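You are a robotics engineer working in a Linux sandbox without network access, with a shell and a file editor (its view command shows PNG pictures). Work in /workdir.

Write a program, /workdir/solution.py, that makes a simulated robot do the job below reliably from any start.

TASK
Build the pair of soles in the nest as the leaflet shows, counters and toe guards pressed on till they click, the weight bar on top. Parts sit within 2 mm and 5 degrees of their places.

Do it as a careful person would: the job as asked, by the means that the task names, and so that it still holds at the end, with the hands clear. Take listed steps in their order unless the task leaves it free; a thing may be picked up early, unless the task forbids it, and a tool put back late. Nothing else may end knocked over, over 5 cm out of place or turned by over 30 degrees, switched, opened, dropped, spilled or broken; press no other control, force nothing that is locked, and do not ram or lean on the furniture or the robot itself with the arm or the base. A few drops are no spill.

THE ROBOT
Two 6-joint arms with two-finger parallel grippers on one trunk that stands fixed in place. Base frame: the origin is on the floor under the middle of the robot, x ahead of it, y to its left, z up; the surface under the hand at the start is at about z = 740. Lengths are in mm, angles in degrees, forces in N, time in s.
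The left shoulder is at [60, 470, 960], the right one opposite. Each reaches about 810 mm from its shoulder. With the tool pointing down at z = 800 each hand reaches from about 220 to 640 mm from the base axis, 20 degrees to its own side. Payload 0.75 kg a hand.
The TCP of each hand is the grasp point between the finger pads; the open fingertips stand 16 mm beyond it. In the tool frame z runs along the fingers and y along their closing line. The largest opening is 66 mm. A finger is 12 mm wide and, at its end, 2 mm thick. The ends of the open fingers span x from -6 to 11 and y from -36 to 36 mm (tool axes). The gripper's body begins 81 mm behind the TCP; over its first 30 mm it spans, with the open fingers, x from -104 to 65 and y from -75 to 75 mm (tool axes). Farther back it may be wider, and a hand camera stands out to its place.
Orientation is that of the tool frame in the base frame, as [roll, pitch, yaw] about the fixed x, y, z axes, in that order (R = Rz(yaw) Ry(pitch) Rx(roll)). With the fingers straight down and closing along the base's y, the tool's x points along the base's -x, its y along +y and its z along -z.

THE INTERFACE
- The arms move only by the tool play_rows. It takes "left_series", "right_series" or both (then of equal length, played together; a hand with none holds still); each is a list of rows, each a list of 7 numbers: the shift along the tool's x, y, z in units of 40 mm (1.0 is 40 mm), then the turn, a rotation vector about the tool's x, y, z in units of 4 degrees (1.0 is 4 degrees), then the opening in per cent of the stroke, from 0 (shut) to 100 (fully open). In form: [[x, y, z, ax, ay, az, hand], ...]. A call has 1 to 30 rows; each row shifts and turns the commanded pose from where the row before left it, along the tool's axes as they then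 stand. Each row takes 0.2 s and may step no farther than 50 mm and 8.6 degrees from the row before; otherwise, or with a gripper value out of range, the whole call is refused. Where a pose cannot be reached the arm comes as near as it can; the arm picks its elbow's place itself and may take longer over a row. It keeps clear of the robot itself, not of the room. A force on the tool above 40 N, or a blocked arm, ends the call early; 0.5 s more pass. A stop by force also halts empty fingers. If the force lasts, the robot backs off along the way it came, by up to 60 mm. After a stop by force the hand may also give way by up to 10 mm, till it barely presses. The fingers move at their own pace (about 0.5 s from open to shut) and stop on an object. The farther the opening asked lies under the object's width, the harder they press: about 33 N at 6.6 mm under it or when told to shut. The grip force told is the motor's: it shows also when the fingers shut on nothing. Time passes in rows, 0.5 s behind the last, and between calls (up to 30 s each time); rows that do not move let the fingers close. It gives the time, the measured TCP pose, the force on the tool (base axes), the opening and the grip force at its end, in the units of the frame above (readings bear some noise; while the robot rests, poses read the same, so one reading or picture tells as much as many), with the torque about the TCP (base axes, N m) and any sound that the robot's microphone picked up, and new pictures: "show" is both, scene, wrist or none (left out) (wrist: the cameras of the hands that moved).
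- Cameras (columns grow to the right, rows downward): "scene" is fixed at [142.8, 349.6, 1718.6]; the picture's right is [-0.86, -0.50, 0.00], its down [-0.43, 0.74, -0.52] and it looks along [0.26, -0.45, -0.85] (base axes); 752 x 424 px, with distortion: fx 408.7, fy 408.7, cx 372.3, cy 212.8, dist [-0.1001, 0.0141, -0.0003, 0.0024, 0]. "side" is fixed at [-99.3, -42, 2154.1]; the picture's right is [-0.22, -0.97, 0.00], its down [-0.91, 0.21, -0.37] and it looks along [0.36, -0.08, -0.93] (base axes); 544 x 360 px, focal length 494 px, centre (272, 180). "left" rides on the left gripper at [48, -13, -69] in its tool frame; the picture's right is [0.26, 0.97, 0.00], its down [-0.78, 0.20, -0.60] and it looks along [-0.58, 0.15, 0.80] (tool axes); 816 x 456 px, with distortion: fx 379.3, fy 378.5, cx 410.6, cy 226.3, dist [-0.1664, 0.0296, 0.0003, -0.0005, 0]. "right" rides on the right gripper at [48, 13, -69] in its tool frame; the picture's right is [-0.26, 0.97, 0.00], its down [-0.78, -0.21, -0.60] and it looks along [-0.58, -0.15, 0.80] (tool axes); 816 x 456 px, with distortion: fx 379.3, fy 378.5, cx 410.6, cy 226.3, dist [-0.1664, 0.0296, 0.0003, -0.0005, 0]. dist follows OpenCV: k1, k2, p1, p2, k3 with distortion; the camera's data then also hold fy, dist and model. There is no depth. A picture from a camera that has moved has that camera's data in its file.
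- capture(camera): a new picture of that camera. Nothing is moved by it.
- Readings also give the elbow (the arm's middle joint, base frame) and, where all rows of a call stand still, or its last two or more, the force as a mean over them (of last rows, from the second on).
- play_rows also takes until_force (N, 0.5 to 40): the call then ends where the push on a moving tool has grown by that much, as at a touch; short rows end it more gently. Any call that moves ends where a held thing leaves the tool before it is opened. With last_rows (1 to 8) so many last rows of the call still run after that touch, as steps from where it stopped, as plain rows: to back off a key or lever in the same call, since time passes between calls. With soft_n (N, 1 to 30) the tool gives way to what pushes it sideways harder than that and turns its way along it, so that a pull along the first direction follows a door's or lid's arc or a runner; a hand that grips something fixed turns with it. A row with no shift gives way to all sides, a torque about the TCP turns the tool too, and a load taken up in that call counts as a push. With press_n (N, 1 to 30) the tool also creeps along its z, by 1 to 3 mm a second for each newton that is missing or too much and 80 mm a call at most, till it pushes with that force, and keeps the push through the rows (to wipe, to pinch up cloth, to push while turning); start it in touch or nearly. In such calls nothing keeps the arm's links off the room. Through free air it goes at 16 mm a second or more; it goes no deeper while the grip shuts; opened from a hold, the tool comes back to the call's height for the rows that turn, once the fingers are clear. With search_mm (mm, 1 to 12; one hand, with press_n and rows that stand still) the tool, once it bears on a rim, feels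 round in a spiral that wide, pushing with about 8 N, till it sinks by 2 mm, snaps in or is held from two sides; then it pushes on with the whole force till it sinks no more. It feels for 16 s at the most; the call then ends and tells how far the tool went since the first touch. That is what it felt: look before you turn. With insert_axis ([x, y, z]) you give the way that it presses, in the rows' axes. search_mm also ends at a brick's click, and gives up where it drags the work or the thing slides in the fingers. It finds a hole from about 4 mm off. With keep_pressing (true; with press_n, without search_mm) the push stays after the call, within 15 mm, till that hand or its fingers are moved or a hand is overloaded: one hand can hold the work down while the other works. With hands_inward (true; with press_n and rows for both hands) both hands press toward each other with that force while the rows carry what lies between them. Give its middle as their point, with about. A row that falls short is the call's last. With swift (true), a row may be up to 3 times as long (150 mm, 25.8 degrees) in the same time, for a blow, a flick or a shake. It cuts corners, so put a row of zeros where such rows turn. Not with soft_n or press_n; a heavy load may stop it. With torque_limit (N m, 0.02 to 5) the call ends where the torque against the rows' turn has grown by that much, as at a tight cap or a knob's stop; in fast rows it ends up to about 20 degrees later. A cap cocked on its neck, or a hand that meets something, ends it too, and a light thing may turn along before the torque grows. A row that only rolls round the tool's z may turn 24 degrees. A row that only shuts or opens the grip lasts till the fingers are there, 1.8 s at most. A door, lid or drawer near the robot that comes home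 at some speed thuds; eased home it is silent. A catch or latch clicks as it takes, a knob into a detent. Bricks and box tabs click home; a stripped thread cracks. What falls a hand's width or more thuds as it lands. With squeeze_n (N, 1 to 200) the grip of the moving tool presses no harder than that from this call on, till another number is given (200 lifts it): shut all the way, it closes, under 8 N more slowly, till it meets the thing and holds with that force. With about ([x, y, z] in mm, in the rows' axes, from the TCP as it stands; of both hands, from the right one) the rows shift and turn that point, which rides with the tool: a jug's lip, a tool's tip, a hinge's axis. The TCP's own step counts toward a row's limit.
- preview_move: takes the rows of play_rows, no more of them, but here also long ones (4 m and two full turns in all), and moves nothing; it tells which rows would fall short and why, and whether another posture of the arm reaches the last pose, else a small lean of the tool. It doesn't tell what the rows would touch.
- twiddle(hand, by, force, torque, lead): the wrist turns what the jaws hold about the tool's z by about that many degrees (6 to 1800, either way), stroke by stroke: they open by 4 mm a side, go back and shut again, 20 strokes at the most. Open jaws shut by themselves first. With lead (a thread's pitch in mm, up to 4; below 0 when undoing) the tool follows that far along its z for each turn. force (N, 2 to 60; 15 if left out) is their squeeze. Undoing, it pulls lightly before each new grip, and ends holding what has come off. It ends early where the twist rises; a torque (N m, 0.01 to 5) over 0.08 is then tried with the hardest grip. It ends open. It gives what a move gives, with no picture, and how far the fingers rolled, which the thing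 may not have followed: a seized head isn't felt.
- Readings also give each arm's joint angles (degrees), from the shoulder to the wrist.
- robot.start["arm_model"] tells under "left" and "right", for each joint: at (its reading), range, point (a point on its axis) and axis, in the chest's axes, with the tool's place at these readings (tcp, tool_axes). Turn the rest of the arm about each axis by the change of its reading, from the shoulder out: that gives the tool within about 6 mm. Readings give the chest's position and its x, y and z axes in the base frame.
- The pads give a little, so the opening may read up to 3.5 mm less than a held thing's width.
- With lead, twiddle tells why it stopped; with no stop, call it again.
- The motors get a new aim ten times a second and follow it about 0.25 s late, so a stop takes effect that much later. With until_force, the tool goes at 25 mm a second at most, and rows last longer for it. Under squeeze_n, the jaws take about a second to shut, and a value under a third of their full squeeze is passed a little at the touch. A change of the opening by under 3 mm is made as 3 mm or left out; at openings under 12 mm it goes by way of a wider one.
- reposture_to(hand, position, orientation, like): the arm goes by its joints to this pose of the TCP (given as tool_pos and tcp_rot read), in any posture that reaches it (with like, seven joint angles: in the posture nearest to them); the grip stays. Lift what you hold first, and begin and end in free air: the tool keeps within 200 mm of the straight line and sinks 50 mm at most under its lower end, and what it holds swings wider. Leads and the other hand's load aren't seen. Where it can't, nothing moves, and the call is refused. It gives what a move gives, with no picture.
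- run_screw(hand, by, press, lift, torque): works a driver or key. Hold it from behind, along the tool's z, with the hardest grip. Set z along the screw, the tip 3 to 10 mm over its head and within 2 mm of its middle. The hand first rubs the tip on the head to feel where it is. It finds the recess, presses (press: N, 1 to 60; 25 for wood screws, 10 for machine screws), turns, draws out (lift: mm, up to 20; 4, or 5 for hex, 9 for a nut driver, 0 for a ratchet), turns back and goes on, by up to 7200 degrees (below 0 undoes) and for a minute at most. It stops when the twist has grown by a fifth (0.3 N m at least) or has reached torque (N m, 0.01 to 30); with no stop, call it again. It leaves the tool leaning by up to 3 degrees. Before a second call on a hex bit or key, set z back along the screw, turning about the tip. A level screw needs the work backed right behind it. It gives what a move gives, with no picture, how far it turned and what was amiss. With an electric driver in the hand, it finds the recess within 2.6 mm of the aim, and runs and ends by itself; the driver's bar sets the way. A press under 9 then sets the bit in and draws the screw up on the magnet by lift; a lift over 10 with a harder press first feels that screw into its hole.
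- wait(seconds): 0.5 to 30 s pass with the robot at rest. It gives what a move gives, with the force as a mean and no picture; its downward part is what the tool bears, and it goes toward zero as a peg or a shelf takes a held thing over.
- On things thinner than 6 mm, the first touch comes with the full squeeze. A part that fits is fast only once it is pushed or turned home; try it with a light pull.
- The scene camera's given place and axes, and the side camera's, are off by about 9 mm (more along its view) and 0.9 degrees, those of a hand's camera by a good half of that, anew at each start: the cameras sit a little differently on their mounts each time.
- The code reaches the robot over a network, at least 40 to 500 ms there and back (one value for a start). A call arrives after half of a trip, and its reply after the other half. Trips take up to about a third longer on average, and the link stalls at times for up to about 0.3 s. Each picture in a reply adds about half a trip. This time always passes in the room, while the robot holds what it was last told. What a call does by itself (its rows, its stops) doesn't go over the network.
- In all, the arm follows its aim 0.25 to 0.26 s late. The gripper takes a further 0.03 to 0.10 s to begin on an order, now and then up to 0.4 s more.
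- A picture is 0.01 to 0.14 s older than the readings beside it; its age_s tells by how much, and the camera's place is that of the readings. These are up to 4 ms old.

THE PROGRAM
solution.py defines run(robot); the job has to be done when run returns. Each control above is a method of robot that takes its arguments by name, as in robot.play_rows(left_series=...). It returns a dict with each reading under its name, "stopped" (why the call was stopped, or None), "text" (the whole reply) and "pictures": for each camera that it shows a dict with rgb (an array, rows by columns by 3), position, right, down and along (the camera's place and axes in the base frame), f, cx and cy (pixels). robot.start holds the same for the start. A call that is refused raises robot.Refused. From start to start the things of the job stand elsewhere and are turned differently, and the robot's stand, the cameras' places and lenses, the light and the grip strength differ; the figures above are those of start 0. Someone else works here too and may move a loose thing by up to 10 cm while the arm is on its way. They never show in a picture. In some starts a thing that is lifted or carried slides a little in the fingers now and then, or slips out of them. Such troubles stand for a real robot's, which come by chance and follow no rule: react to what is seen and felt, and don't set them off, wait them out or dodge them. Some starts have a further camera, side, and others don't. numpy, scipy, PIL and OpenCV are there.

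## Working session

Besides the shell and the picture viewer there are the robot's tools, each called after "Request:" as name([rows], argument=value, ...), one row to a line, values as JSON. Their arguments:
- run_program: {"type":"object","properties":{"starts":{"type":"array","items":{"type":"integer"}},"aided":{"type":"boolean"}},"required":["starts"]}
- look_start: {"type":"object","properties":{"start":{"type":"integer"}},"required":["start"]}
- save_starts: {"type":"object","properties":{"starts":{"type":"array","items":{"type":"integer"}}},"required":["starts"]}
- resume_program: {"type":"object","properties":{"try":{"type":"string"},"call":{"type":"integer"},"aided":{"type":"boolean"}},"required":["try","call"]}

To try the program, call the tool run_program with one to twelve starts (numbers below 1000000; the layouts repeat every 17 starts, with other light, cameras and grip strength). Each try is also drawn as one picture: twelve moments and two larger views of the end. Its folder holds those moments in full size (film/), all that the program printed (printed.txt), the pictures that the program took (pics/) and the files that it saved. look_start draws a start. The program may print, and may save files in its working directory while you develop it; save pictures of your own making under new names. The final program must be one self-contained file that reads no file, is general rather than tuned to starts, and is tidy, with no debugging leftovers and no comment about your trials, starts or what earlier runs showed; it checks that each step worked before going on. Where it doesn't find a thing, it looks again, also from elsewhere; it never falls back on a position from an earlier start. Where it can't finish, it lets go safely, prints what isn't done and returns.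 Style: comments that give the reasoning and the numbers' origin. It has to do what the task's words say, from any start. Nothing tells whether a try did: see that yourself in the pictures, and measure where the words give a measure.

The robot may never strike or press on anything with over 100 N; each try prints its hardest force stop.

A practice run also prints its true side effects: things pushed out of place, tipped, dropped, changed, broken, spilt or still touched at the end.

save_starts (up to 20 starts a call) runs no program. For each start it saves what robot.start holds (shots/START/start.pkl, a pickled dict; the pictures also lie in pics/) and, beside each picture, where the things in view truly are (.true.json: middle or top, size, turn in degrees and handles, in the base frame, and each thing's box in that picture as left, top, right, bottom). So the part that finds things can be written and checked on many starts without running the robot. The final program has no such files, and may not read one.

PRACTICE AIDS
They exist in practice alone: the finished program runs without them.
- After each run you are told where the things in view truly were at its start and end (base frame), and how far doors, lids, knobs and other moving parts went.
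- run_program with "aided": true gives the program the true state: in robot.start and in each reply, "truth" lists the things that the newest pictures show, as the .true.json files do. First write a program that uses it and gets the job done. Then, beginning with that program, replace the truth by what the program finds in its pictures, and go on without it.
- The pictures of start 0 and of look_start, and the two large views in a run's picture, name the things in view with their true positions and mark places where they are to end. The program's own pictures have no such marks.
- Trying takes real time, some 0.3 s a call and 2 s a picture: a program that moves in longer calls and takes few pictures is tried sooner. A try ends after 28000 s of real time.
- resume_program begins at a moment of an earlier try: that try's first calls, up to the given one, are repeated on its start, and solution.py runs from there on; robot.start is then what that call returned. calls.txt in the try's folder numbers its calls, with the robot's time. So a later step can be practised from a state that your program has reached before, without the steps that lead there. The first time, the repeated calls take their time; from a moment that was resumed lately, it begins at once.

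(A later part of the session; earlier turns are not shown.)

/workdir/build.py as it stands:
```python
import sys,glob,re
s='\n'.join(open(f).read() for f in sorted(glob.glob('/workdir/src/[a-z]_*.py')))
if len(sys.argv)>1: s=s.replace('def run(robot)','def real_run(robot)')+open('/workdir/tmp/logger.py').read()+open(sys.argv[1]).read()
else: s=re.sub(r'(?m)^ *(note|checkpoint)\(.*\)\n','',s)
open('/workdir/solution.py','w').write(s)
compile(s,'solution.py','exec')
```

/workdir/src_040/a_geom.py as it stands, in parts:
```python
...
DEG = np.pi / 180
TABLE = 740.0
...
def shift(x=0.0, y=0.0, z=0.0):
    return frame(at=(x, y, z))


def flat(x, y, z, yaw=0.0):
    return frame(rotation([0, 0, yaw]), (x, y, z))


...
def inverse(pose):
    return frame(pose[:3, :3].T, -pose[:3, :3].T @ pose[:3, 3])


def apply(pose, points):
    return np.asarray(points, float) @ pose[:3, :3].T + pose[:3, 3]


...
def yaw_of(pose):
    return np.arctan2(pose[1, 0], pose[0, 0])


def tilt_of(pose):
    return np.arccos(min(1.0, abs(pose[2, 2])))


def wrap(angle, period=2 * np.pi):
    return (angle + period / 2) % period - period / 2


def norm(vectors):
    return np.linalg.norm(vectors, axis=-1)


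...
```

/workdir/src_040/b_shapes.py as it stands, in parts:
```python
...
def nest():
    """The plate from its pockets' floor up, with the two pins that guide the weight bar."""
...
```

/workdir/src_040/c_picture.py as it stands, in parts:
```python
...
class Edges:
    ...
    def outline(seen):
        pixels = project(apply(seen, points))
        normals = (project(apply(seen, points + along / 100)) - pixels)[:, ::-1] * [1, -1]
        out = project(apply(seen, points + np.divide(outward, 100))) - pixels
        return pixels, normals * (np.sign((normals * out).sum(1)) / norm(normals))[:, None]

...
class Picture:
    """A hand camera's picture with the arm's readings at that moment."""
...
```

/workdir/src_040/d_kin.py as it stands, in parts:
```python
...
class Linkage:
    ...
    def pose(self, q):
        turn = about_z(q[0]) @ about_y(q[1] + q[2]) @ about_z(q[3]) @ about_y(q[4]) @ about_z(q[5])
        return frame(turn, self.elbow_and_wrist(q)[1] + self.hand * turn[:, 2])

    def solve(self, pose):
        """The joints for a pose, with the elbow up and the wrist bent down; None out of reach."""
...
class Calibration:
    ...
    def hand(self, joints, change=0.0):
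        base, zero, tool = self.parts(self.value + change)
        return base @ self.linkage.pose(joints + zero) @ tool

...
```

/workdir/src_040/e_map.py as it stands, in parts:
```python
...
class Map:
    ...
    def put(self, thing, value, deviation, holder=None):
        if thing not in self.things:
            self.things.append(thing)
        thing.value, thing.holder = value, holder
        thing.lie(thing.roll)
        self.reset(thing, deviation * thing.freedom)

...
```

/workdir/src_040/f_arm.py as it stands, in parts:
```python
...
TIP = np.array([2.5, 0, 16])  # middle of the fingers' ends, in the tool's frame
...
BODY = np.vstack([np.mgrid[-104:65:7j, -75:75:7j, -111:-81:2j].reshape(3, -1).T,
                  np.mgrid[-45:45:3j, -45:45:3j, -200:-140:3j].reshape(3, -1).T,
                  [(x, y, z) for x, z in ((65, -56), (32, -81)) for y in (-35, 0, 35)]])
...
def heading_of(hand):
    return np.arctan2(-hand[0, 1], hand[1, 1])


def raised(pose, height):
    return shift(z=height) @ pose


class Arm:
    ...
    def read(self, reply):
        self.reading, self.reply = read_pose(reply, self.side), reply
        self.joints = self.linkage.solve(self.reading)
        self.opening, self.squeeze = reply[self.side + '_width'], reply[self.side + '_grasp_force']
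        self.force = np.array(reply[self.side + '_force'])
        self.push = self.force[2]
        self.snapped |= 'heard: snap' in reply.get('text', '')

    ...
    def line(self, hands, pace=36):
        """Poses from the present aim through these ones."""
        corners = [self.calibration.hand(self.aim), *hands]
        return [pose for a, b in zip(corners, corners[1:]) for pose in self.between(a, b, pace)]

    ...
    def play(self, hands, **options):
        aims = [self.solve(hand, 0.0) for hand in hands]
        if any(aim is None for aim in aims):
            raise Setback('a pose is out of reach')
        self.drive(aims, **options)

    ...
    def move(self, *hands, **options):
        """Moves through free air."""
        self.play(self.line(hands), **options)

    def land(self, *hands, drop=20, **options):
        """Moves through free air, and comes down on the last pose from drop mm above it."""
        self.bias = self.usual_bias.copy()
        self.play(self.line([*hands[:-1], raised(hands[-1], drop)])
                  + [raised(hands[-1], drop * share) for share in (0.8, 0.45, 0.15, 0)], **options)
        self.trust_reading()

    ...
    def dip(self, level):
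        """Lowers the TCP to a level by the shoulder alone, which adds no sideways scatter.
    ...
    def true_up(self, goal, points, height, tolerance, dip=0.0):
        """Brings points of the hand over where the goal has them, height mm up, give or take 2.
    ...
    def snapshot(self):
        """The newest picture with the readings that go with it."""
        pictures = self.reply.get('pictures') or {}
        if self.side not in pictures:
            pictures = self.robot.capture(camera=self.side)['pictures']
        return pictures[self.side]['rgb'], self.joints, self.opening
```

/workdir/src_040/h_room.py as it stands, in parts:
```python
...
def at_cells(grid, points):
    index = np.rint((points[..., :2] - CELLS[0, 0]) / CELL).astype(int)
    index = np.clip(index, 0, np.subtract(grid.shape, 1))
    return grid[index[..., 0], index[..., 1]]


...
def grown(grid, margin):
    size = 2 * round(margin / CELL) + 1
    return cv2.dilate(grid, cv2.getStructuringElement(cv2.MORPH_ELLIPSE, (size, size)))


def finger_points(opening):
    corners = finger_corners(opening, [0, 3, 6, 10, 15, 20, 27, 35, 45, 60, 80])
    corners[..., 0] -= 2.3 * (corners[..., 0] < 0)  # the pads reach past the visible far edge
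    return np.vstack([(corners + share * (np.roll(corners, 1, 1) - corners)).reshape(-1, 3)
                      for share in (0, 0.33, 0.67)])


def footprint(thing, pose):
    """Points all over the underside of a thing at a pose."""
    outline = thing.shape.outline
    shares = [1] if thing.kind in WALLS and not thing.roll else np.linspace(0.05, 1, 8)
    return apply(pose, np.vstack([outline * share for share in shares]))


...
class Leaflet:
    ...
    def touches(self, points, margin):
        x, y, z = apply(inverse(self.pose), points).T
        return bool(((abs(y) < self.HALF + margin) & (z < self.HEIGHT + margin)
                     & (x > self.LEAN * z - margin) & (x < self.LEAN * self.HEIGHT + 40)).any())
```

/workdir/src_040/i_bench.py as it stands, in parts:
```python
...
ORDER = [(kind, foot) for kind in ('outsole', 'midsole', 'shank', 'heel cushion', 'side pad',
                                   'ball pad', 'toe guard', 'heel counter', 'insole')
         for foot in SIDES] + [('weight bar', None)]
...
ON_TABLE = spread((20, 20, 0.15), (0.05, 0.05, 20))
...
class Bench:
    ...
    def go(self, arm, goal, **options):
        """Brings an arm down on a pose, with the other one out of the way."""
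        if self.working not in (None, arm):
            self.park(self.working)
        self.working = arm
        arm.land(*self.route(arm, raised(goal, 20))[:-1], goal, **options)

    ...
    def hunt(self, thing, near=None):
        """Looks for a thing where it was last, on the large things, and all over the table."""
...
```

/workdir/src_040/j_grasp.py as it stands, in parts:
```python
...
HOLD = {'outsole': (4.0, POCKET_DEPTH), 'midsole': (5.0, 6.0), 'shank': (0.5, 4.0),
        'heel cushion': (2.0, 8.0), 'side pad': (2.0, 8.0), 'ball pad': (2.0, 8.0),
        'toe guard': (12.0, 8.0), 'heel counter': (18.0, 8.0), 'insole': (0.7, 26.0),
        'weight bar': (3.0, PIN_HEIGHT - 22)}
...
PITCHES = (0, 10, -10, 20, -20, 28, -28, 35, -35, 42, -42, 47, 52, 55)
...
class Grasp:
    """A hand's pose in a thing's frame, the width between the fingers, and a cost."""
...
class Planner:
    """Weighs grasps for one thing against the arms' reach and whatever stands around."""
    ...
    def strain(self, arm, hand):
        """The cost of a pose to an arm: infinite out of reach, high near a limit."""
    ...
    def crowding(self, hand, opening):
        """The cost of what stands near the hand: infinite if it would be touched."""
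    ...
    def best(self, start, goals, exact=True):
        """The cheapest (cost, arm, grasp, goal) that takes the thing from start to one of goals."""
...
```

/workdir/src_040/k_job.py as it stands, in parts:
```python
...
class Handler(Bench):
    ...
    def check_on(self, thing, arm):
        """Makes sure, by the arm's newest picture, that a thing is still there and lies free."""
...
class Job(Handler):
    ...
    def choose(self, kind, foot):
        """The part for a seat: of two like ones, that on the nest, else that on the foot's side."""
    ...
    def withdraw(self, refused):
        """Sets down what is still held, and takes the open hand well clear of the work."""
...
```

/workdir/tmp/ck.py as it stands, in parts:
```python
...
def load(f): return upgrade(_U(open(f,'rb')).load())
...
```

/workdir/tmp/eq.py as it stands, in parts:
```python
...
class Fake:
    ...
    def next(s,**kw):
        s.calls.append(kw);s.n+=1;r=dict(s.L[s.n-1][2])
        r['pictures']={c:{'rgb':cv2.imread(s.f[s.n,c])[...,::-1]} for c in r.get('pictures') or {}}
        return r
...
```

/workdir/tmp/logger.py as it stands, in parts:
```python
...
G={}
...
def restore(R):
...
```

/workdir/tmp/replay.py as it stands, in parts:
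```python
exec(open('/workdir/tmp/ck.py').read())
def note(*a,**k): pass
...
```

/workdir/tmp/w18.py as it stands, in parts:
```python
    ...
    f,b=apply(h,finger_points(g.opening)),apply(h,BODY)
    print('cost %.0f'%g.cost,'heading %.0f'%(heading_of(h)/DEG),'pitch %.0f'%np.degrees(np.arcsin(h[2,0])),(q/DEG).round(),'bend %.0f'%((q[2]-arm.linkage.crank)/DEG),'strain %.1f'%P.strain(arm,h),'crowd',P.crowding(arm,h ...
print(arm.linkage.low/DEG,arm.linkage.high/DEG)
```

View /workdir/runs/040_start66/film.png

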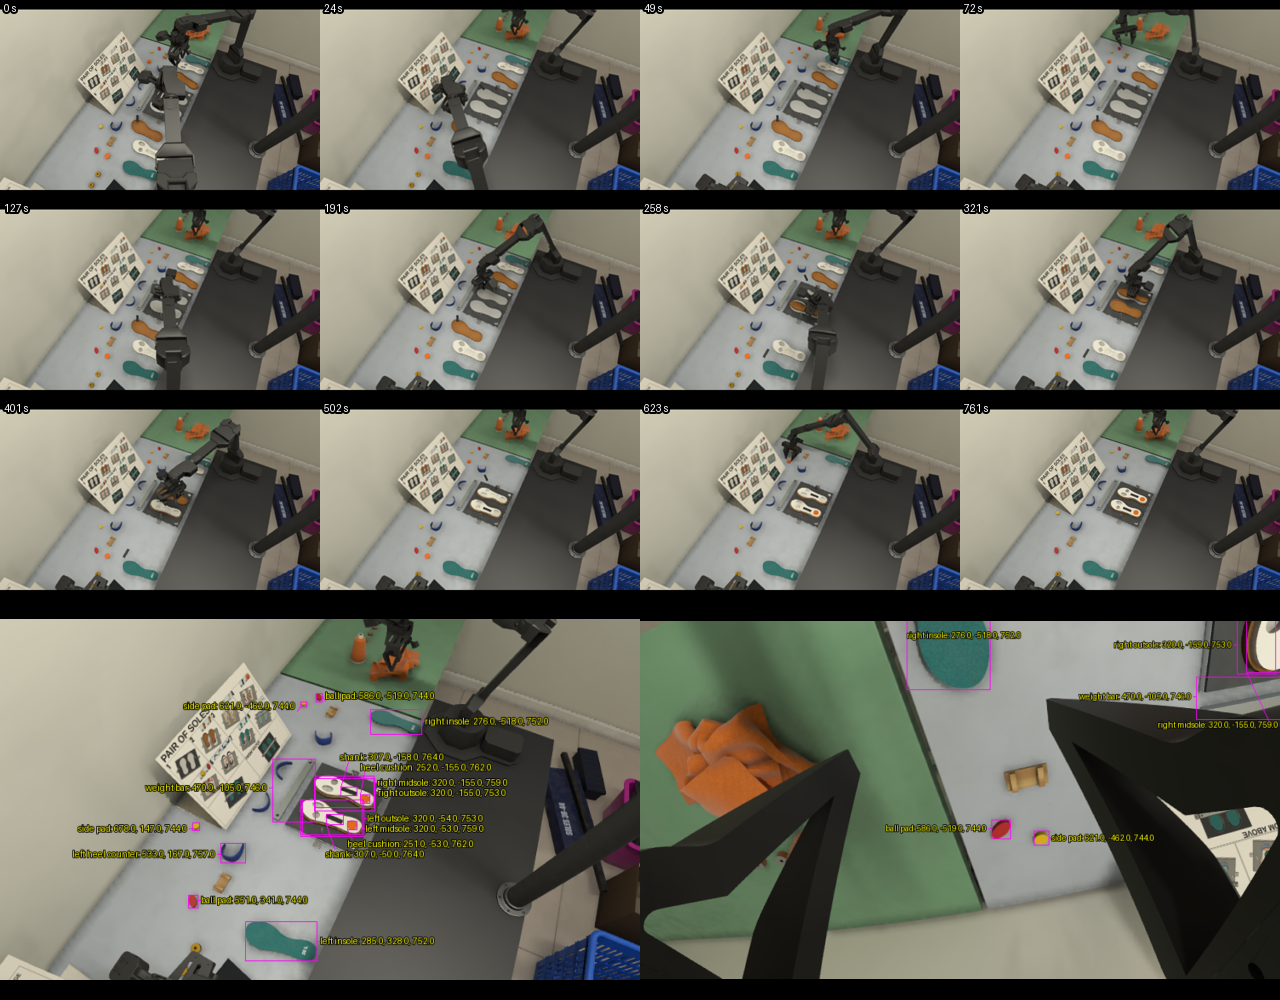

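```bash
cd /workdir && python - <<'EOF'
import cv2,numpy as np
ims=[cv2.imread('runs/040_start66/pics/%d_left.png'%k) for k in (318,319,320,321)]
cv2.imwrite('tmp/a.png',np.vstack([np.hstack(ims[:2]),np.hstack(ims[2:])]))
EOF
grep -l . runs/039_start49/out.txt; grep -n "side pad" runs/039_start49/out.txt | head; cat tmp/ck.py
```

```text
runs/039_start49/out.txt
9:  34   143 side pad [609.3  214.31 740.01]
10:  34   143 side pad [ 619.42 -461.13  739.9 ]
225: 239   702 side pad left [608.54 214.05 740.03] cost 1.96 left -28.0
240: 255   745 RESULT side pad left True
241: 255   745 side pad right [ 618.03 -461.11  739.9 ] cost 0.25 right -10.0
265: 278   803 RESULT side pad right True
exec(open('/workdir/tmp/dev.py').read());_ov=overlay;exec(open('/workdir/tmp/logger.py').read())
def load(f): return upgrade(_U(open(f,'rb')).load())
def pic_of(run,B,n,side=None):
    S,L=pickle.load(open(run+'/log.pkl','rb'));fs=[f for f in sorted(glob.glob(run+'/pics/*.png'),key=lambda f:(int(os.path.basename(f).split('_')[0]),f)) if '/000_' not in f]
    ks=[(m,c) for m,(_,_,r) in enumerate(L,1) for c in sorted(r.get('pictures') or {})];fs=fs[len(fs)-len(ks):]
    (m,side),f=next(x for x in zip(ks,fs) if x[0][0]==n);a=B.arms[side]
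    r=next(r for _,_,r in L[n-1::-1] if side+'_width' in r);a.read(dict(r,pictures={}))
    return Picture(a,cv2.imread(f)[...,::-1],a.joints,a.opening)
```

View /workdir/tmp/a.png

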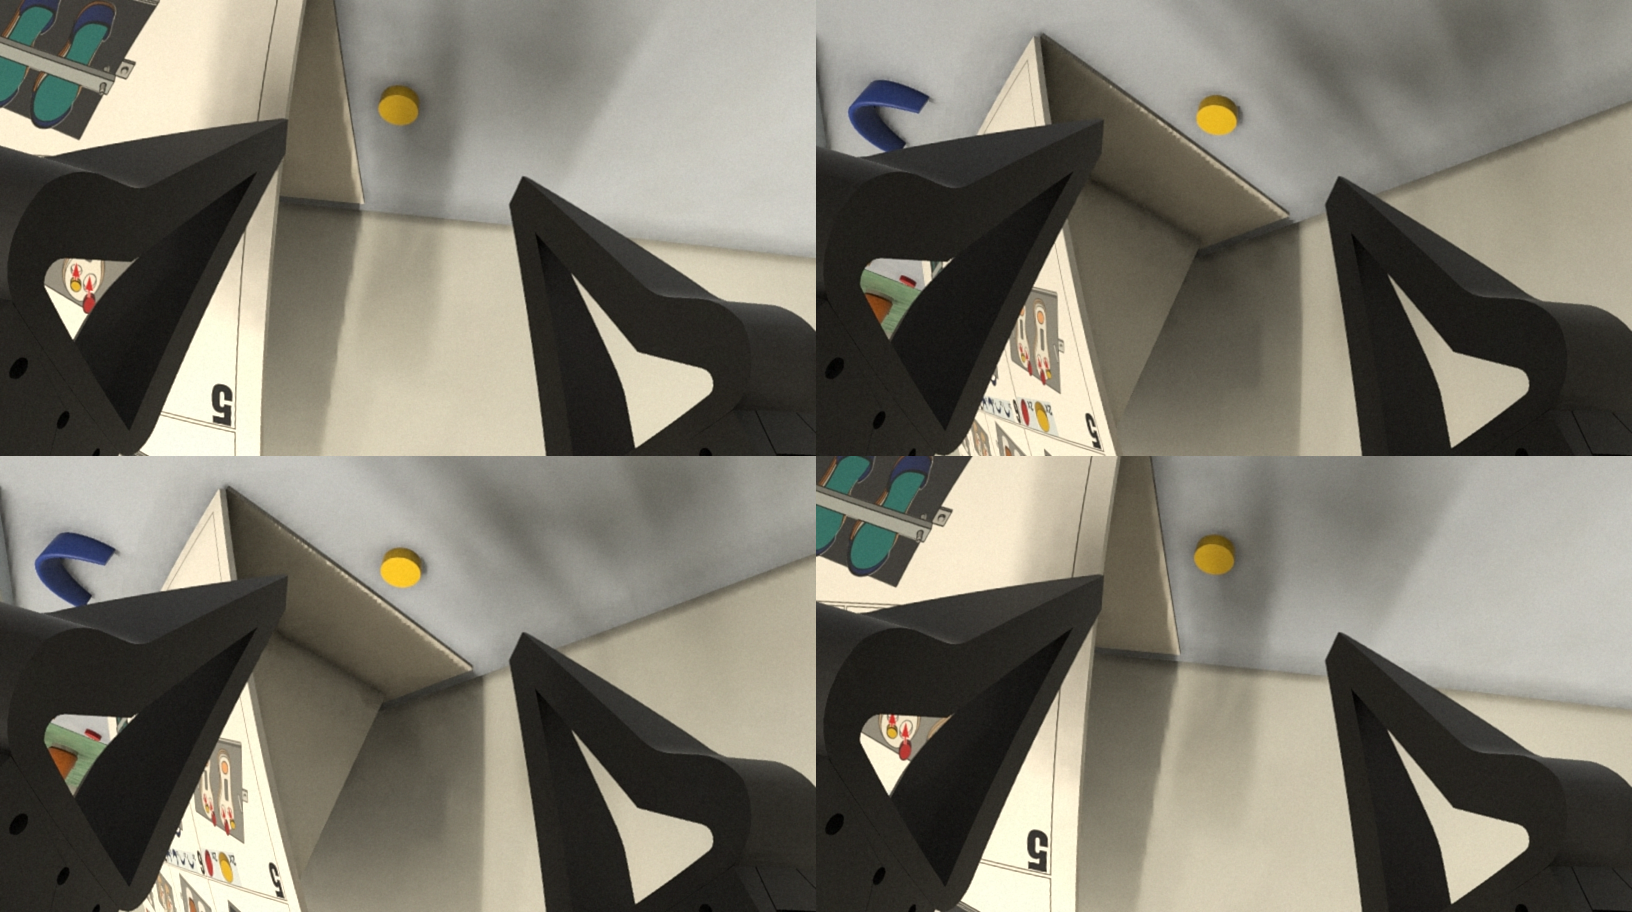

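```bash
cd /workdir && ls tmp/dev.py && grep -n "dev.py" -r tmp/*.py | head -3; ls runs/039_start49/ck | head -30; cat > tmp/mkdev.sh <<'EOF'
cat src/[a-z]_*.py > tmp/dev.py
EOF
tail -30 tmp/dev.py | head -40; head -3 tmp/dev.py
```

```text
tmp/dev.py
tmp/b1.py:1:UPTO='i';exec(open('/workdir/tmp/dev.py').read())
tmp/b2.py:1:UPTO='i';exec(open('/workdir/tmp/dev.py').read())
tmp/cal.py:1:UPTO='c';exec(open('/workdir/tmp/dev.py').read())
0034_143.2.pkl
0050_212.0.pkl
0062_251.3.pkl
0079_290.3.pkl
0082_305.7.pkl
0108_362.3.pkl
0110_370.9.pkl
0131_418.5.pkl
0134_434.0.pkl
0157_480.3.pkl
0159_488.5.pkl
0178_532.9.pkl
0181_548.3.pkl
0199_586.4.pkl
0201_594.4.pkl
0218_636.9.pkl
0221_652.3.pkl
0237_692.8.pkl
0239_701.6.pkl
0253_737.0.pkl
0255_745.4.pkl
0276_794.8.pkl
0278_803.0.pkl
0297_848.2.pkl
0300_863.2.pkl
0320_908.9.pkl
0322_917.0.pkl
0335_958.5.pkl
0364_1019.8.pkl
0366_1028.3.pkl
import sys,pickle,time,json,glob,types
for _f in sorted(glob.glob('/workdir/src/[a-'+globals().get('UPTO','z')+']_*.py')): exec(compile(open(_f).read(),_f,'exec'))
sys.path.insert(0,'/workdir/tmp');from tr import truth
from scipy.spatial.transform import Rotation as Rot
np.set_printoptions(precision=2,suppress=True,linewidth=200)
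_,FX,_=pickle.load(open('/workdir/tmp/fing2.pkl','rb'))
def mont(ims,cols,fn='/workdir/tmp/a.png',sc=1):
    ims=[cv2.resize(np.clip(i,0,255).astype('u1'),None,fx=sc,fy=sc,interpolation=cv2.INTER_AREA if sc<1 else cv2.INTER_CUBIC) for i in ims]
    while len(ims)%cols: ims.append(ims[0]*0)
    cv2.imwrite(fn,np.vstack([np.hstack(ims[i:i+cols]) for i in range(0,len(ims),cols)])[...,::-1])
def overlay(W,pic,sc=1,text='',crop=None):
    im=cv2.resize((np.sqrt(np.clip(pic.image,0,255)/255)*255).astype('u1'),None,fx=sc,fy=sc,interpolation=cv2.INTER_CUBIC);cam=W.camera(pic);scene=[(t,cam@W.seen(pic,t)) for t in W.things];lab=pic.draw(cam,scene)
    big=cv2.resize(lab//2,None,fx=sc,fy=sc,interpolation=cv2.INTER_NEAREST)
    for k,t in enumerate(W.things):
        e=pic.edges(cam,scene,lab,k,3);seen=W.seen(pic,t)
        for u,m in zip(project(apply(seen,e.points)),e.misses(seen)): cv2.circle(im,tuple(np.rint((u+.5)*sc-.5).astype(int)),1,(0,255,0) if abs(m)<1 else (255,0,0),-1)
        if len(e.points)<.5*e.expected or not e.expected:
            cs,_=cv2.findContours((big==k+1).astype('u1'),cv2.RETR_LIST,cv2.CHAIN_APPROX_NONE);cv2.drawContours(im,cs,-1,(255,0,255),1)
    if crop: im=im[crop[0]*sc:crop[1]*sc,crop[2]*sc:crop[3]*sc].copy()
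    cv2.putText(im,text,(5,20),0,.6,(255,255,0),2)
    return im
NS=types.SimpleNamespace
import sys,pickle,time,json,glob,types
for _f in sorted(glob.glob('/workdir/src/[a-'+globals().get('UPTO','z')+']_*.py')): exec(compile(open(_f).read(),_f,'exec'))
sys.path.insert(0,'/workdir/tmp');from tr import truth
```

```bash
cd /workdir && cat > tmp/r1.py <<'EOF'
exec(open('/workdir/tmp/ck.py').read())
def note(*a,**k): pass
J=load('runs/039_start49/ck/0239_701.6.pkl')
print('leaflet',J.leaflet.pose[:3,3],yaw_of(J.leaflet.pose)/DEG,'nest',J.nest.pose[:3,3], J.arms['left'].linkage.shoulder)
t=J.choose('side pad','left');J.map.put(t,flat(678,147,740),ON_TABLE)
print('in leaflet frame',apply(inverse(J.leaflet.pose),t.pose[:3,3]))
P=Planner(J,t);arm=J.arms['left']
for g in P.grasps:
    h=t.pose@g.hand
    s=arm.solve(h,2.1*DEG) is not None
    if s:
        f,b=apply(h,finger_points(g.opening)),apply(h,BODY)
        m=max([m for m in range(-60,30,2) if not J.leaflet.touches(np.vstack([f,b]),m)],default=None)
        print(round(heading_of(h)/DEG),round(np.degrees(np.arcsin(g.hand[2,0]))),'strain %.1f'%P.strain(arm,h),'crowd',P.crowding(h,g.opening),'margin',m)
EOF
python tmp/r1.py
```

```text
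leaflet [587.03 -91.69 739.42] -0.1741680796472729 nest [ 318.86 -102.92  747.96] [ 59.9 470.1 960.2]
in leaflet frame [ 90.24 238.97   0.78]
0 -47 strain 10.3 crowd inf margin -22
0 -52 strain 9.7 crowd inf margin -22
0 -55 strain 4.5 crowd inf margin -22
140 35 strain 11.0 crowd inf margin -12
140 42 strain 4.3 crowd inf margin -6
-40 -42 strain 4.4 crowd inf margin -2
-40 -47 strain 3.6 crowd inf margin 2
-40 -52 strain 3.4 crowd inf margin 4
-40 -55 strain 3.3 crowd inf margin 4
160 35 strain 10.6 crowd inf margin -14
160 42 strain 4.0 crowd inf margin -10
-20 -35 strain 10.9 crowd inf margin -20
-20 -42 strain 4.2 crowd inf margin -14
-20 -47 strain 3.5 crowd inf margin -12
```

```bash
cd /workdir && ls -d runs/03[1-9]_* | tr '\n' ' '; cat > tmp/mc1.py <<'EOF'
exec(open('/workdir/tmp/ck.py').read())
def note(*a,**k): pass
def cases():
    seen={}
    for d in sorted(glob.glob('runs/03[1-9]_start*'),reverse=True):
        st=int(d.split('start')[1].split('_')[0])
        if st%17 in seen or not os.path.exists(d+'/out.txt') or 'END None' not in open(d+'/out.txt').read() or len(glob.glob(d+'/ck/*'))<38: continue
        seen[st%17]=d
    return seen
if __name__=='__main__':
    part=int(sys.argv[1]);out=[]
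    for lay,d in sorted(cases().items()):
        if lay%2!=part: continue
        done=set();rng=np.random.default_rng(lay)
        for f in sorted(glob.glob(d+'/ck/*.pkl')):
            J=load(f);k=next((k for k in ORDER if k not in J.built),None)
            if k is None or k in done: continue
            done.add(k)
            try: t=J.choose(*k)
            except Exception as e: continue
            P=Planner(J,t);p0=t.pose;occ=grown(P.heights,4)>TABLE
            for n in range(10):
                for _ in range(50):
                    a,r=rng.uniform(0,2*np.pi),rng.uniform(40,100)
                    p=flat(p0[0,3]+r*np.cos(a),p0[1,3]+r*np.sin(a),TABLE,yaw_of(p0)+rng.uniform(-.3,.3))
                    fp=footprint(t,p)
                    if not at_cells(occ,fp).any() and not J.leaflet.touches(fp+[0,0,5],8) and fp[:,0].min()>205 and fp[:,0].max()<790: break
                else: continue
                c=P.best(p,[p],exact=False)[0]
                out.append((lay,f,k,p,c))
                if c==np.inf: print(lay,k,p[:2,3],round(yaw_of(p)/DEG),'far',min(norm(a.linkage.shoulder[:2]-p[:2,3]) for a in J.arms.values()).round(),'leaf',apply(inverse(J.leaflet.pose),p[:3,3])[:2],flush=True)
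    pickle.dump(out,open('tmp/mc1_%d.pkl'%part,'wb'))
EOF
export OMP_NUM_THREADS=1 OPENBLAS_NUM_THREADS=1; python tmp/mc1.py 0 > tmp/mc1_0.txt 2>&1 & timeout 560 python tmp/mc1.py 1 > tmp/mc1_1.txt 2>&1; wc -l tmp/mc1_?.txt; cat tmp/mc1_?.txt | head -120
```

```text
runs/031_start18 runs/031_start22 runs/031_start23 runs/031_start24 runs/031_start25 runs/031_start28 runs/031_start30 runs/031_start32 runs/031_start33 runs/031_start34 runs/032_start24 runs/033_start24 runs/034_start18 runs/035_start18 runs/036_start35 runs/036_start36 runs/036_start37 runs/036_start38 runs/036_start39 runs/036_start41 runs/036_start43 runs/036_start44 runs/036_start46 runs/036_start48 runs/037_start48 runs/038_start36 runs/039_start49 runs/039_start50 runs/039_start51 runs/039_start52 runs/039_start53 runs/039_start54 runs/039_start55 runs/039_start56 runs/039_start57 runs/039_start58 runs/039_start59 runs/039_start60   25 tmp/mc1_0.txt
  17 tmp/mc1_1.txt
  42 total
0 ('weight bar', None) [ 598.03 -162.61] 3 far 620.0 leaf [-26.12  75.76]
2 ('heel cushion', 'right') [ 631.78 -346.1 ] -7 far 585.0 leaf [  -8.21 -241.76]
4 ('outsole', 'right') [ 342.92 -248.36] 9 far 359.0 leaf [-245.8 -245.1]
4 ('side pad', 'right') [ 480.82 -268.09] 14 far 467.0 leaf [-107.96 -265.29]
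4 ('weight bar', None) [560.07  -7.56] -1 far 681.0 leaf [-27.86  -5.02]
6 ('side pad', 'left') [654.84 232.95] 11 far 640.0 leaf [ 56.76 235.13]
6 ('weight bar', None) [537.36  38.29] -7 far 644.0 leaf [-62.23  41.38]
8 ('heel cushion', 'right') [ 705.1 -309. ] 12 far 665.0 leaf [ 116.43 -251.62]
8 ('side pad', 'left') [698.73 228.29] -3 far 683.0 leaf [108.54 285.66]
8 ('side pad', 'left') [672.73 194.73] 8 far 672.0 leaf [ 82.63 252.02]
10 ('shank', 'left') [685.88 106.82] 149 far 724.0 leaf [ 96.57 259.26]
10 ('shank', 'left') [686.42  86.42] 173 far 735.0 leaf [ 97.07 238.86]
10 ('shank', 'left') [692.29 127.32] 174 far 719.0 leaf [103.01 279.75]
10 ('shank', 'left') [716.25 107.91] 149 far 750.0 leaf [126.94 260.3 ]
10 ('shank', 'left') [675.28  88.8 ] 164 far 724.0 leaf [ 85.93 241.26]
10 ('ball pad', 'left') [586.14 176.83] 124 far 602.0 leaf [ -3.05 329.45]
12 ('shank', 'left') [703.1  289.34] 27 far 668.0 leaf [ 61.37 242.63]
12 ('weight bar', None) [587.18 -12.02] 13 far 698.0 leaf [-54.07 -58.91]
12 ('weight bar', None) [583.37  31.03] 9 far 683.0 leaf [-57.95 -15.87]
12 ('weight bar', None) [589.58  21.4 ] 9 far 694.0 leaf [-51.73 -25.48]
12 ('weight bar', None) [610.    43.28] 6 far 696.0 leaf [-31.34  -3.57]
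12 ('weight bar', None) [545.08 -14.82] 9 far 665.0 leaf [-96.17 -61.78]
12 ('weight bar', None) [570.58 -30.01] 16 far 674.0 leaf [-70.65 -76.93]
14 ('weight bar', None) [ 450.25 -103.65] 0 far 535.0 leaf [-135.93   98.24]
16 ('shank', 'right') [ 720.21 -267.91] 86 far 691.0 leaf [  86.31 -296.53]
1 ('ball pad', 'right') [ 696.42 -382.39] 120 far 642.0 leaf [ 123.24 -268.48]
5 ('ball pad', 'left') [731.83 160.39] 144 far 740.0 leaf [144.36 294.71]
5 ('ball pad', 'left') [712.31 150.16] 143 far 727.0 leaf [124.86 284.44]
7 ('side pad', 'left') [215.96 507.98] -12 far 161.0 leaf [-429.92  564.22]
7 ('weight bar', None) [579.11 -64.35] 1 far 659.0 leaf [-66.63  -8.02]
7 ('weight bar', None) [616.98 -33.71] 1 far 708.0 leaf [-28.76  22.62]
7 ('weight bar', None) [585.81   7.12] -2 far 700.0 leaf [-59.95  63.44]
7 ('weight bar', None) [608.02 -28.83] 7 far 704.0 leaf [-37.72  27.5 ]
7 ('weight bar', None) [570.48 -86.34] 10 far 639.0 leaf [-75.26 -30.01]
9 ('heel cushion', 'left') [744.47 167.83] -13 far 748.0 leaf [152.29 325.49]
9 ('heel cushion', 'left') [757.45 195.85] 0 far 749.0 leaf [165.21 353.53]
11 ('heel cushion', 'left') [739.   188.74] 14 far 735.0 leaf [149.11 251.56]
11 ('ball pad', 'right') [ 725.23 -329.7 ] 4 far 680.0 leaf [ 134.72 -266.87]
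11 ('ball pad', 'right') [ 712.28 -303.99] -4 far 673.0 leaf [ 121.8  -241.14]
11 ('ball pad', 'right') [ 720.86 -317.56] -2 far 678.0 leaf [ 130.36 -254.72]
11 ('ball pad', 'right') [ 707.03 -320.82] 5 far 664.0 leaf [ 116.53 -257.97]
13 ('weight bar', None) [544.48 -58.86] 5 far 635.0 leaf [-47.88 -54.64]
```

```bash
cd /workdir && for f in runs/03[169]_*/out.txt; do echo "== $f: $(grep -c SETBACK $f)"; grep -B2 "SETBACK" $f | grep -v -e servo -e '^--' -e dip | grep -e hunt -e SETBACK | cut -c1-110 | head -6; done 2>&1 | grep -v ': 0$' | head -120
```

```text
== runs/031_start18/out.txt: 4
 128   342 SETBACK the hand does not settle
 207   498 SETBACK the fingers did not find it
 212   515   hunt shank 3 [324.29  65.06 739.71]
 212   515 SETBACK it is not where it was
 522  1134 SETBACK the arm fell short
== runs/031_start23/out.txt: 1
 342   825   hunt right toe guard 3 [533.64  -0.97 740.05]
 342   825 SETBACK it is not where it was
== runs/031_start24/out.txt: 15
 120   355   hunt left midsole 3 [322.78 179.07 739.95]
 120   355 SETBACK it is not where it was
 354   866 SETBACK stopped in row 7 (left hand): the held thing left the tool; the commanded pose is now the m
 380   964   hunt left toe guard 3 False
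 392  1002   hunt left toe guard 12 [655.88 215.91 753.15]
 392  1002 SETBACK it is not where it was
== runs/031_start25/out.txt: 2
 201   500   hunt shank 3 [ 456.26 -421.    738.94]
 201   500 SETBACK it is not where it was
 487  1100 SETBACK stopped in row 3 (left hand): the held thing left the tool; the commanded pose is now the m
== runs/031_start28/out.txt: 13
 413  1018 SETBACK the arm fell short
 471  1153 SETBACK the hand does not settle
 494  1208 SETBACK the hand does not settle
 517  1263 SETBACK the hand does not settle
 540  1318 SETBACK the hand does not settle
 563  1373 SETBACK the hand does not settle
== runs/031_start32/out.txt: 3
 322   770 SETBACK stopped in row 15 (left hand): the held thing left the tool; the commanded pose is now the 
 506  1148 SETBACK the arm fell short
 508  1152 SETBACK the arm fell short
== runs/031_start34/out.txt: 4
 178   499   hunt shank 3 [ 427.51 -411.14  740.07]
 178   499 SETBACK it is not where it was
 200   551 SETBACK the hand bears on something
 249   648 SETBACK the fingers did not find it
 383   988   hunt ball pad 3 [ 470.05 -514.72  739.94]
 383   988 SETBACK no arm can take the ball pad
== runs/036_start35/out.txt: 1
 480  1041   hunt weight bar 3 [467.59 -83.04 739.9 ] 0
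 480  1041 SETBACK it is not where it was
== runs/036_start36/out.txt: 14
 374   912   hunt left heel counter 0 False 0
 376   919   hunt left heel counter 2 [774.42 194.16 740.02] 0
 376   919 SETBACK it is not where it was
 376   919   hunt left heel counter 0 False 0
 377   922   hunt left heel counter 1 [774.92 193.86 740.  ] 0
 377   922 SETBACK no arm can take the left heel counter
== runs/036_start37/out.txt: 2
 169   524   hunt shank 3 [382.89 225.91 740.04] 0
 169   524 SETBACK it is not where it was
 479  1313 SETBACK a pose is out of reach
== runs/036_start41/out.txt: 1
 411   865 SETBACK it does not go in
== runs/039_start50/out.txt: 1
 234   578   hunt heel cushion 3 [ 600.17 -361.87  739.94] 0
 234   578 SETBACK it is not where it was
== runs/039_start51/out.txt: 1
 454  1009 SETBACK stopped in row 8 (left hand): the held thing left the tool; the commanded pose is now the m
== runs/039_start52/out.txt: 16
  45   189 SETBACK stopped in row 1 (right hand): the force on the tool passed its limit at 40 N (the readings
  55   220 SETBACK the fingers did not find it
 170   487   hunt shank 3 False 0
 174   515   hunt shank 4 [ 430.27 -208.29  751.61] 0
 174   515 SETBACK it is not where it was
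 182   541 SETBACK the fingers did not find it
== runs/039_start53/out.txt: 1
 274   668   hunt ball pad 3 [504.59 117.56 739.99] 0
 274   668 SETBACK it is not where it was
== runs/039_start54/out.txt: 1
 439  1067 SETBACK a pose is out of reach
== runs/039_start58/out.txt: 1
 427   950 SETBACK it does not go in
== runs/039_start60/out.txt: 1
 510  1142 SETBACK stopped in row 5 (left hand): the held thing left the tool; the commanded pose is now the m
```

```bash
cd /workdir && cat > tmp/mc2.py <<'EOF'
exec(open('/workdir/tmp/ck.py').read())
def note(*a,**k): pass
C=[c for k in (0,1) for c in pickle.load(open('tmp/mc1_%d.pkl'%k,'rb'))]
print(len(C),sum(c[-1]==np.inf for c in C))
C=[c for c in C if c[-1]==np.inf]+[(15,'runs/039_start49/ck/0239_701.6.pkl',('side pad','left'),flat(678,147,740),np.inf)]
def tops(t):
    a,b=t.shape.outline[:,:2].max(0)
    pts=[(0,0)]+[(s*(a-b),0) for s in (-1,1) if a>b+2]+[(0,s*(b-a)*u) for s in (-1,1) for u in (.4,.8) if b>a+2]
    return [Grasp(np.r_[p,t.shape.height],h*DEG,pi*DEG,t.shape.height+.1,0,0,0) for p in pts for h in range(0,360,10) for pi in PITCHES]
def fine(t):
    a,b=t.shape.outline[:,:2].max(0);z=HOLD[t.kind][0];out=[]
    pts=[(0,0)]+[(s*(a-b),0) for s in (-1,1) if a>b+2]+[(0,s*(b-a)*u) for s in (-1,1) for u in (.4,.8) if b>a+2]
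    base=np.pi/2*(b>a+2);m=2*min(a,b)
    for p in pts:
        for h in (range(0,180,10) if abs(a-b)<2 else range(-40,41,10) if t.kind!='weight bar' else (0,)):
            for lee in (11,6):
                out+=[Grasp(np.r_[p,z],base+h*DEG+fl,pi*DEG,t.shape.height,m,0,lee+abs(h)/3*(abs(a-b)>2)) for fl in (0,np.pi) for pi in PITCHES]
    return out
for lay,f,k,p,_ in C[int(sys.argv[1])::2]:
    J=load(f);t=J.choose(*k)
    r=[]
    for w in (fine,tops):
        P=Planner(J,t,w(t));c,arm,g,_=P.best(p,[p],exact=False);r+=[w.__name__,round(c,1)]
    print(lay,k,p[:2,3].round(),*r,flush=True)
EOF
export OMP_NUM_THREADS=1 OPENBLAS_NUM_THREADS=1; python tmp/mc2.py 0 > tmp/mc2_0.txt 2>&1 & timeout 560 python tmp/mc2.py 1 > tmp/mc2_1.txt 2>&1; wait; sort -n tmp/mc2_?.txt
```

```text
0 ('weight bar', None) [ 598. -163.] fine inf tops 7.4
1 ('ball pad', 'right') [ 696. -382.] fine inf tops 17.3
2 ('heel cushion', 'right') [ 632. -346.] fine inf tops 1.5
4 ('outsole', 'right') [ 343. -248.] fine 0.0 tops 0.0
4 ('side pad', 'right') [ 481. -268.] fine inf tops 0.2
4 ('weight bar', None) [560.  -8.] fine inf tops 11.9
5 ('ball pad', 'left') [712. 150.] fine 40.3 tops 24.6
5 ('ball pad', 'left') [732. 160.] fine inf tops inf
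6 ('side pad', 'left') [655. 233.] fine 18.7 tops 7.6
6 ('weight bar', None) [537.  38.] fine 17.8 tops 8.4
7 ('side pad', 'left') [216. 508.] fine inf tops inf
7 ('weight bar', None) [570. -86.] fine 31.1 tops 9.0
7 ('weight bar', None) [579. -64.] fine 22.9 tops 9.6
7 ('weight bar', None) [586.   7.] fine 51.3 tops 16.2
7 ('weight bar', None) [608. -29.] fine inf tops 19.5
7 ('weight bar', None) [617. -34.] fine inf tops 18.6
8 ('heel cushion', 'right') [ 705. -309.] fine inf tops 41.2
8 ('side pad', 'left') [673. 195.] fine inf tops 17.5
8 ('side pad', 'left') [699. 228.] fine 36.1 tops 18.2
9 ('heel cushion', 'left') [744. 168.] fine inf tops inf
9 ('heel cushion', 'left') [757. 196.] fine inf tops inf
10 ('ball pad', 'left') [586. 177.] fine 17.1 tops 2.0
10 ('shank', 'left') [675.  89.] fine inf tops 39.5
10 ('shank', 'left') [686.  86.] fine inf tops inf
10 ('shank', 'left') [686. 107.] fine inf tops inf
10 ('shank', 'left') [692. 127.] fine 36.5 tops 22.7
10 ('shank', 'left') [716. 108.] fine inf tops inf
11 ('ball pad', 'right') [ 707. -321.] fine 16.3 tops 14.1
11 ('ball pad', 'right') [ 712. -304.] fine inf tops 21.9
11 ('ball pad', 'right') [ 721. -318.] fine inf tops 19.6
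11 ('ball pad', 'right') [ 725. -330.] fine 18.9 tops 18.1
11 ('heel cushion', 'left') [739. 189.] fine inf tops inf
12 ('shank', 'left') [703. 289.] fine inf tops 9.1
12 ('weight bar', None) [545. -15.] fine 15.5 tops 10.3
12 ('weight bar', None) [571. -30.] fine 19.9 tops 14.7
12 ('weight bar', None) [583.  31.] fine 18.2 tops 11.0
12 ('weight bar', None) [587. -12.] fine 21.9 tops 15.1
12 ('weight bar', None) [590.  21.] fine 21.9 tops 12.7
12 ('weight bar', None) [610.  43.] fine 33.4 tops 14.1
13 ('weight bar', None) [544. -59.] fine 20.6 tops 7.8
14 ('weight bar', None) [ 450. -104.] fine 6.7 tops 0.0
15 ('side pad', 'left') [678. 147.] fine 39.5 tops 20.8
16 ('shank', 'right') [ 720. -268.] fine 17.8 tops 12.9
16 ('weight bar', None) [566.  44.] fine 28.9 tops 10.2
16 ('weight bar', None) [568.  30.] fine 21.4 tops 13.3
16 ('weight bar', None) [571. 114.] fine 28.5 tops 8.6
16 ('weight bar', None) [574. -11.] fine 26.5 tops 14.5
3195 46
3195 46
```

```bash
cd /workdir && grep -n "cost" runs/039_start49/out.txt | head -12; cat > tmp/x11.py <<'EOF'
def drag_test(job,t,point,pitch,depth,way=50):
    robot=G['R']
    ways=[Grasp(np.r_[point,t.shape.height],h*DEG,p*DEG,t.shape.height+.1,0,0,0) for h in range(0,360,10) for p in pitch]
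    c,arm,touch,_=Planner(job,t,ways).best(t.pose,[t.pose])
    note('DRAG',t.name,t.pose[:3,3],c,arm and arm.side,arm and np.degrees(np.arcsin(touch.hand[2,0])),depth)
    if arm is None: return
    job.go(arm,raised(t.pose@touch.hand,40),grip=0,squeeze_n=15,show=True)
    job.check_on(t,arm)
    goal=t.pose@touch.hand;p0=t.pose
    arm.land(raised(goal,4))
    arm.true_up(goal,TIP[None],4,1.5,6)
    arm.dip(goal[2,3]-depth)
    note(' pressed',(arm.hand-goal)[:3,3],arm.force,picture=Picture(arm,*arm.snapshot()))
    d=arm.linkage.shoulder[:2]-goal[:2,3];d=d/norm(d)*way
    arm.play(arm.line([shift(*d)@arm.calibration.hand(arm.aim)],5))
    note(' dragged',d,(arm.hand-goal)[:3,3],arm.force,picture=Picture(arm,*arm.snapshot()))
    arm.move(raised(arm.hand,25))
    job.hunt(t,p0[:3,3]+np.r_[d,0]/2)
    note(' MOVED',(t.pose-p0)[:3,3],wrap(yaw_of(t.pose)-yaw_of(p0),np.pi)/DEG,tilt_of(t.pose)/DEG)
def main(robot):
    job=G['job']=restore(robot)
    for k,point,pitch,depth in [(('side pad','left'),(0,0),(47,52),4),(('side pad','left'),(0,0),(-47,-42,42),1),(('shank','left'),(0,0),(42,47),4),(('shank','right'),(15,0),(20,28),4),(('ball pad','right'),(0,0),(42,47,-42),4),(('heel cushion','right'),(0,0),(0,10),4),(('weight bar',None),(0,40),(28,35,-35),8)]:
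        try: drag_test(job,job.choose(*k),point,pitch,depth,30 if k[0] in('weight bar','side pad') else 40)
        except Setback as e: note('SETBACK',e)
    job.withdraw(robot.Refused)
EOF
python build.py tmp/x11.py
```

```text
38:  62   251 outsole left [359.55 117.69 740.18] cost 3.74 left -20.0
59:  82   306 outsole right [ 296.88 -313.66  740.15] cost 1.79 right -10.0
88: 110   371 midsole left [293.92 217.52 740.01] cost 4.41 left -20.0
112: 134   434 midsole right [ 295.81 -425.88  740.13] cost 0.75 right 10.0
140: 159   488 shank left [399.32 280.79 739.87] cost 3.81 left -20.0
163: 181   548 shank right [ 418.61 -280.47  739.95] cost 0.16 right 0.0
186: 201   594 heel cushion left [478.96 339.57 740.02] cost 1.27 left -20.0
206: 221   652 heel cushion right [ 590.21 -363.25  739.97] cost 2.42 right 20.0
225: 239   702 side pad left [608.54 214.05 740.03] cost 1.96 left -28.0
241: 255   745 side pad right [ 618.03 -461.11  739.9 ] cost 0.25 right -10.0
266: 278   803 ball pad left [550.03 341.89 739.97] cost 8.32 left -28.0
288: 300   863 ball pad right [ 582.84 -517.63  739.87] cost 0.17 right 0.0
```

Request:
resume_program(try="039_start49", call=159, aided=false)

```text
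start 49: the program ran to its end; ended at 825 s after 108 calls; force stops 0; side effects: none; picture: runs/041_start49/film.png
truly, at the start (base frame, mm): left outsole middle [360.0, 116.0, 745.0], turned -94.0 degrees; left midsole middle [293.0, 215.0, 747.0], turned -90.0 degrees; heel cushion middle [480.0, 339.0, 744.0], turned -153.0 degrees; ball pad middle [551.0, 341.0, 744.0], turned 47.0 degrees; side pad middle [610.0, 213.0, 744.0], turned -52.0 degrees; shank middle [442.0, 74.0, 750.0], turned -149.0 degrees; left insole middle [285.0, 328.0, 752.0], turned -82.0 degrees; right outsole middle [298.0, -316.0, 745.0], turned -102.0 degrees; right midsole middle [298.0, -428.0, 747.0], turned -88.0 degrees; heel cushion middle [593.0, -364.0, 744.0], turned -48.0 degrees; ball pad middle [586.0, -519.0, 744.0], turned 43.0 degrees; side pad middle [621.0, -463.0, 744.0], turned -105.0 degrees; shank middle [409.0, -191.0, 754.0], turned 66.0 degrees; right insole middle [276.0, -518.0, 752.0], turned -90.0 degrees; weight bar middle [470.0, -105.0, 746.0], turned -90.0 degrees; left heel counter middle [533.0, 167.0, 757.0], turned -172.0 degrees
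truly, at the end (base frame, mm): left outsole middle [320.0, -55.0, 753.0], turned -90.0 degrees; left midsole middle [320.0, -55.0, 759.0], turned -90.0 degrees; heel cushion middle [480.0, 339.0, 744.0], turned -153.0 degrees; ball pad middle [551.0, 341.0, 744.0], turned 47.0 degrees; side pad middle [607.0, 215.0, 744.0], turned -56.0 degrees; shank middle [368.0, 298.0, 742.0], turned 179.0 degrees; left insole middle [285.0, 328.0, 752.0], turned -82.0 degrees; right outsole middle [320.0, -156.0, 753.0], turned -90.0 degrees; right midsole middle [320.0, -156.0, 759.0], turned -90.0 degrees; heel cushion middle [583.0, -366.0, 744.0], turned -49.0 degrees; ball pad middle [573.0, -519.0, 744.0], turned 45.0 degrees; side pad middle [621.0, -463.0, 744.0], turned -105.0 degrees; shank middle [387.0, -300.0, 742.0], turned 46.0 degrees; right insole middle [276.0, -518.0, 752.0], turned -90.0 degrees; weight bar middle [466.0, -108.0, 746.0], turned -89.0 degrees; left heel counter middle [533.0, 167.0, 757.0], turned -172.0 degrees
```

```bash
cd /workdir && grep -v servo runs/041_start49/out.txt | cut -c1-170
```

```text
restoring ['/workdir/runs/039_start49/ck/0159_488.5.pkl'] /workdir/runs/041_start49
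 159   488 DRAG side pad [609.35 213.78 740.04] 5.89 left -47.0 4
 161   498  view (39, 40) [ 0.52  0.73 -0.02 -0.   -0.   -0.  ] [609.87 214.51 740.02]
 166   509    dip 4.03 4.8
 167   511    dip 4.0 3.5
 168   513    dip 3.87 5.2
 169   513  pressed [-0.26 -1.13 -0.13] [-5.4  0.4  5.2]
 171   516  dragged [-27.28  12.49] [-28.79  11.56  -6.55] [ 5.7  0.  -0.3]
 175   533   hunt side pad 3 [610.23 213.79 740.05] 0
 175   533  MOVED [ 0.36 -0.72  0.03] -0.0 0.0
 175   533 DRAG side pad [610.23 213.79 740.05] 4.78 left -42.0 1
 176   538  view (40, 40) [ 0.35 -0.15  0.    0.    0.   -0.  ] [610.58 213.64 740.06]
 184   556    dip 1.46 1.5
 185   557    dip 1.85 0.7
 186   559    dip 1.32 1.0
 187   560    dip 1.34 2.2
 188   562    dip 1.3 0.5
 189   562  pressed [-0.9  -0.03  0.3 ] [ 2.5 -1.7  0.5]
 191   566  dragged [-27.25  12.55] [-28.85  13.36  -3.13] [-0.4 -1.   0. ]
 195   583   hunt side pad 3 [606.83 216.02 739.99] 0
 195   583  MOVED [-3.74  2.38 -0.06] 0.0 0.0
 195   583 DRAG shank [399.23 280.86 739.88] 4.41 left -42.0 4
 196   591  view (41, 41) [-0.11  0.31  0.   -0.   -0.    0.02] [398.91 280.75 739.88]
 199   597    dip 4.3 4.2
 200   598    dip 4.21 7.8
 201   600    dip 4.14 10.7
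 202   600  pressed [ 1.96 -0.64  0.14] [-5.2  4.1 10.7]
 204   604  dragged [-34.73  19.85] [-30.63  17.9    0.35] [0.2 1.1 7.9]
 208   618   hunt shank 3 False 0
 212   652   hunt shank 4 [371.07 299.24 739.64] 0
 212   652  MOVED [-27.84  18.49  -0.23] -0.69 0.66
 212   652 DRAG shank [ 417.69 -280.97  739.94] 1.0 right -20.0 4
 214   674  view (41, 41) [-0.33 -0.05  0.    0.    0.    0.08] [ 417.95 -281.18  739.94]
 217   680    dip 4.15 3.9
 218   682    dip 4.06 6.2
 219   683    dip 3.78 10.3
 220   683  pressed [ 1.03  0.22 -0.22] [-3.4 -1.9 10.3]
 222   687  dragged [-34.57 -20.12] [-30.74 -17.64   0.1 ] [2.  1.  6.4]
 226   701   hunt shank 3 [ 383.69 -298.86  740.44] 0
 226   701  MOVED [-34.26 -17.68   0.49] 1.62 1.08
 226   701 DRAG ball pad [ 579.74 -519.31  739.88] 4.41 right -42.0 4
 227   719  view (38, 40) [-0.24  0.18 -0.   -0.    0.   -0.78] [ 579.77 -519.62  739.88]
 232   730    dip 4.82 3.5
 233   731    dip 4.62 6.0
 234   733    dip 4.42 6.0
 235   733  pressed [1.26 0.38 0.42] [1.7 1.5 6. ]
 237   737  dragged [-39.85   3.49] [-41.1    4.75  -7.06] [-3.7 -0.3  0.7]
 241   751   hunt ball pad 3 [ 566.79 -519.39  739.98] 0
 241   751  MOVED [-12.98   0.22   0.1 ] 1.76 0.0
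 241   751 DRAG heel cushion [ 588.81 -364.81  739.97] 4.25 right -10.0 4
 242   756  view (40, 40) [ 0.3   0.   -0.02  0.    0.    0.  ] [ 589.11 -364.81  739.95]
 245   762    dip 3.81 1.1
 246   764    dip 3.71 3.7
 247   766    dip 3.5 6.2
 248   766  pressed [-0.46  0.22 -0.5 ] [6.8 0.4 6.2]
 250   769  dragged [-39.3   -7.48] [-42.35  -7.38  -7.81] [ 8.5  1.9 -0.1]
 254   783   hunt heel cushion 3 [ 578.67 -366.53  739.97] 0
 254   783  MOVED [-10.45  -1.72   0.02] -0.0 0.0
 254   783 DRAG weight bar [ 468.95 -104.15  739.64] 6.87 right -28.0 8
 255   792  view (60, 67) [ 0.24 -0.19 -0.    0.    0.    0.22] [ 469.18 -104.35  739.64]
 258   798    dip 8.8 4.3
 259   800    dip 8.79 9.5
 260   800  pressed [ 2.66 -0.4   0.79] [-6.  -5.1  9.5]
 262   803  dragged [-21.32 -21.11] [-20.59 -20.78  -3.63] [-2.5 -1.7  3.5]
 266   818   hunt weight bar 3 [ 464.98 -107.56  739.7 ] 0
 266   818  MOVED [-4.21 -3.22  0.07] 0.44 0.03
cpu 53.647442023 sim 824.6
```

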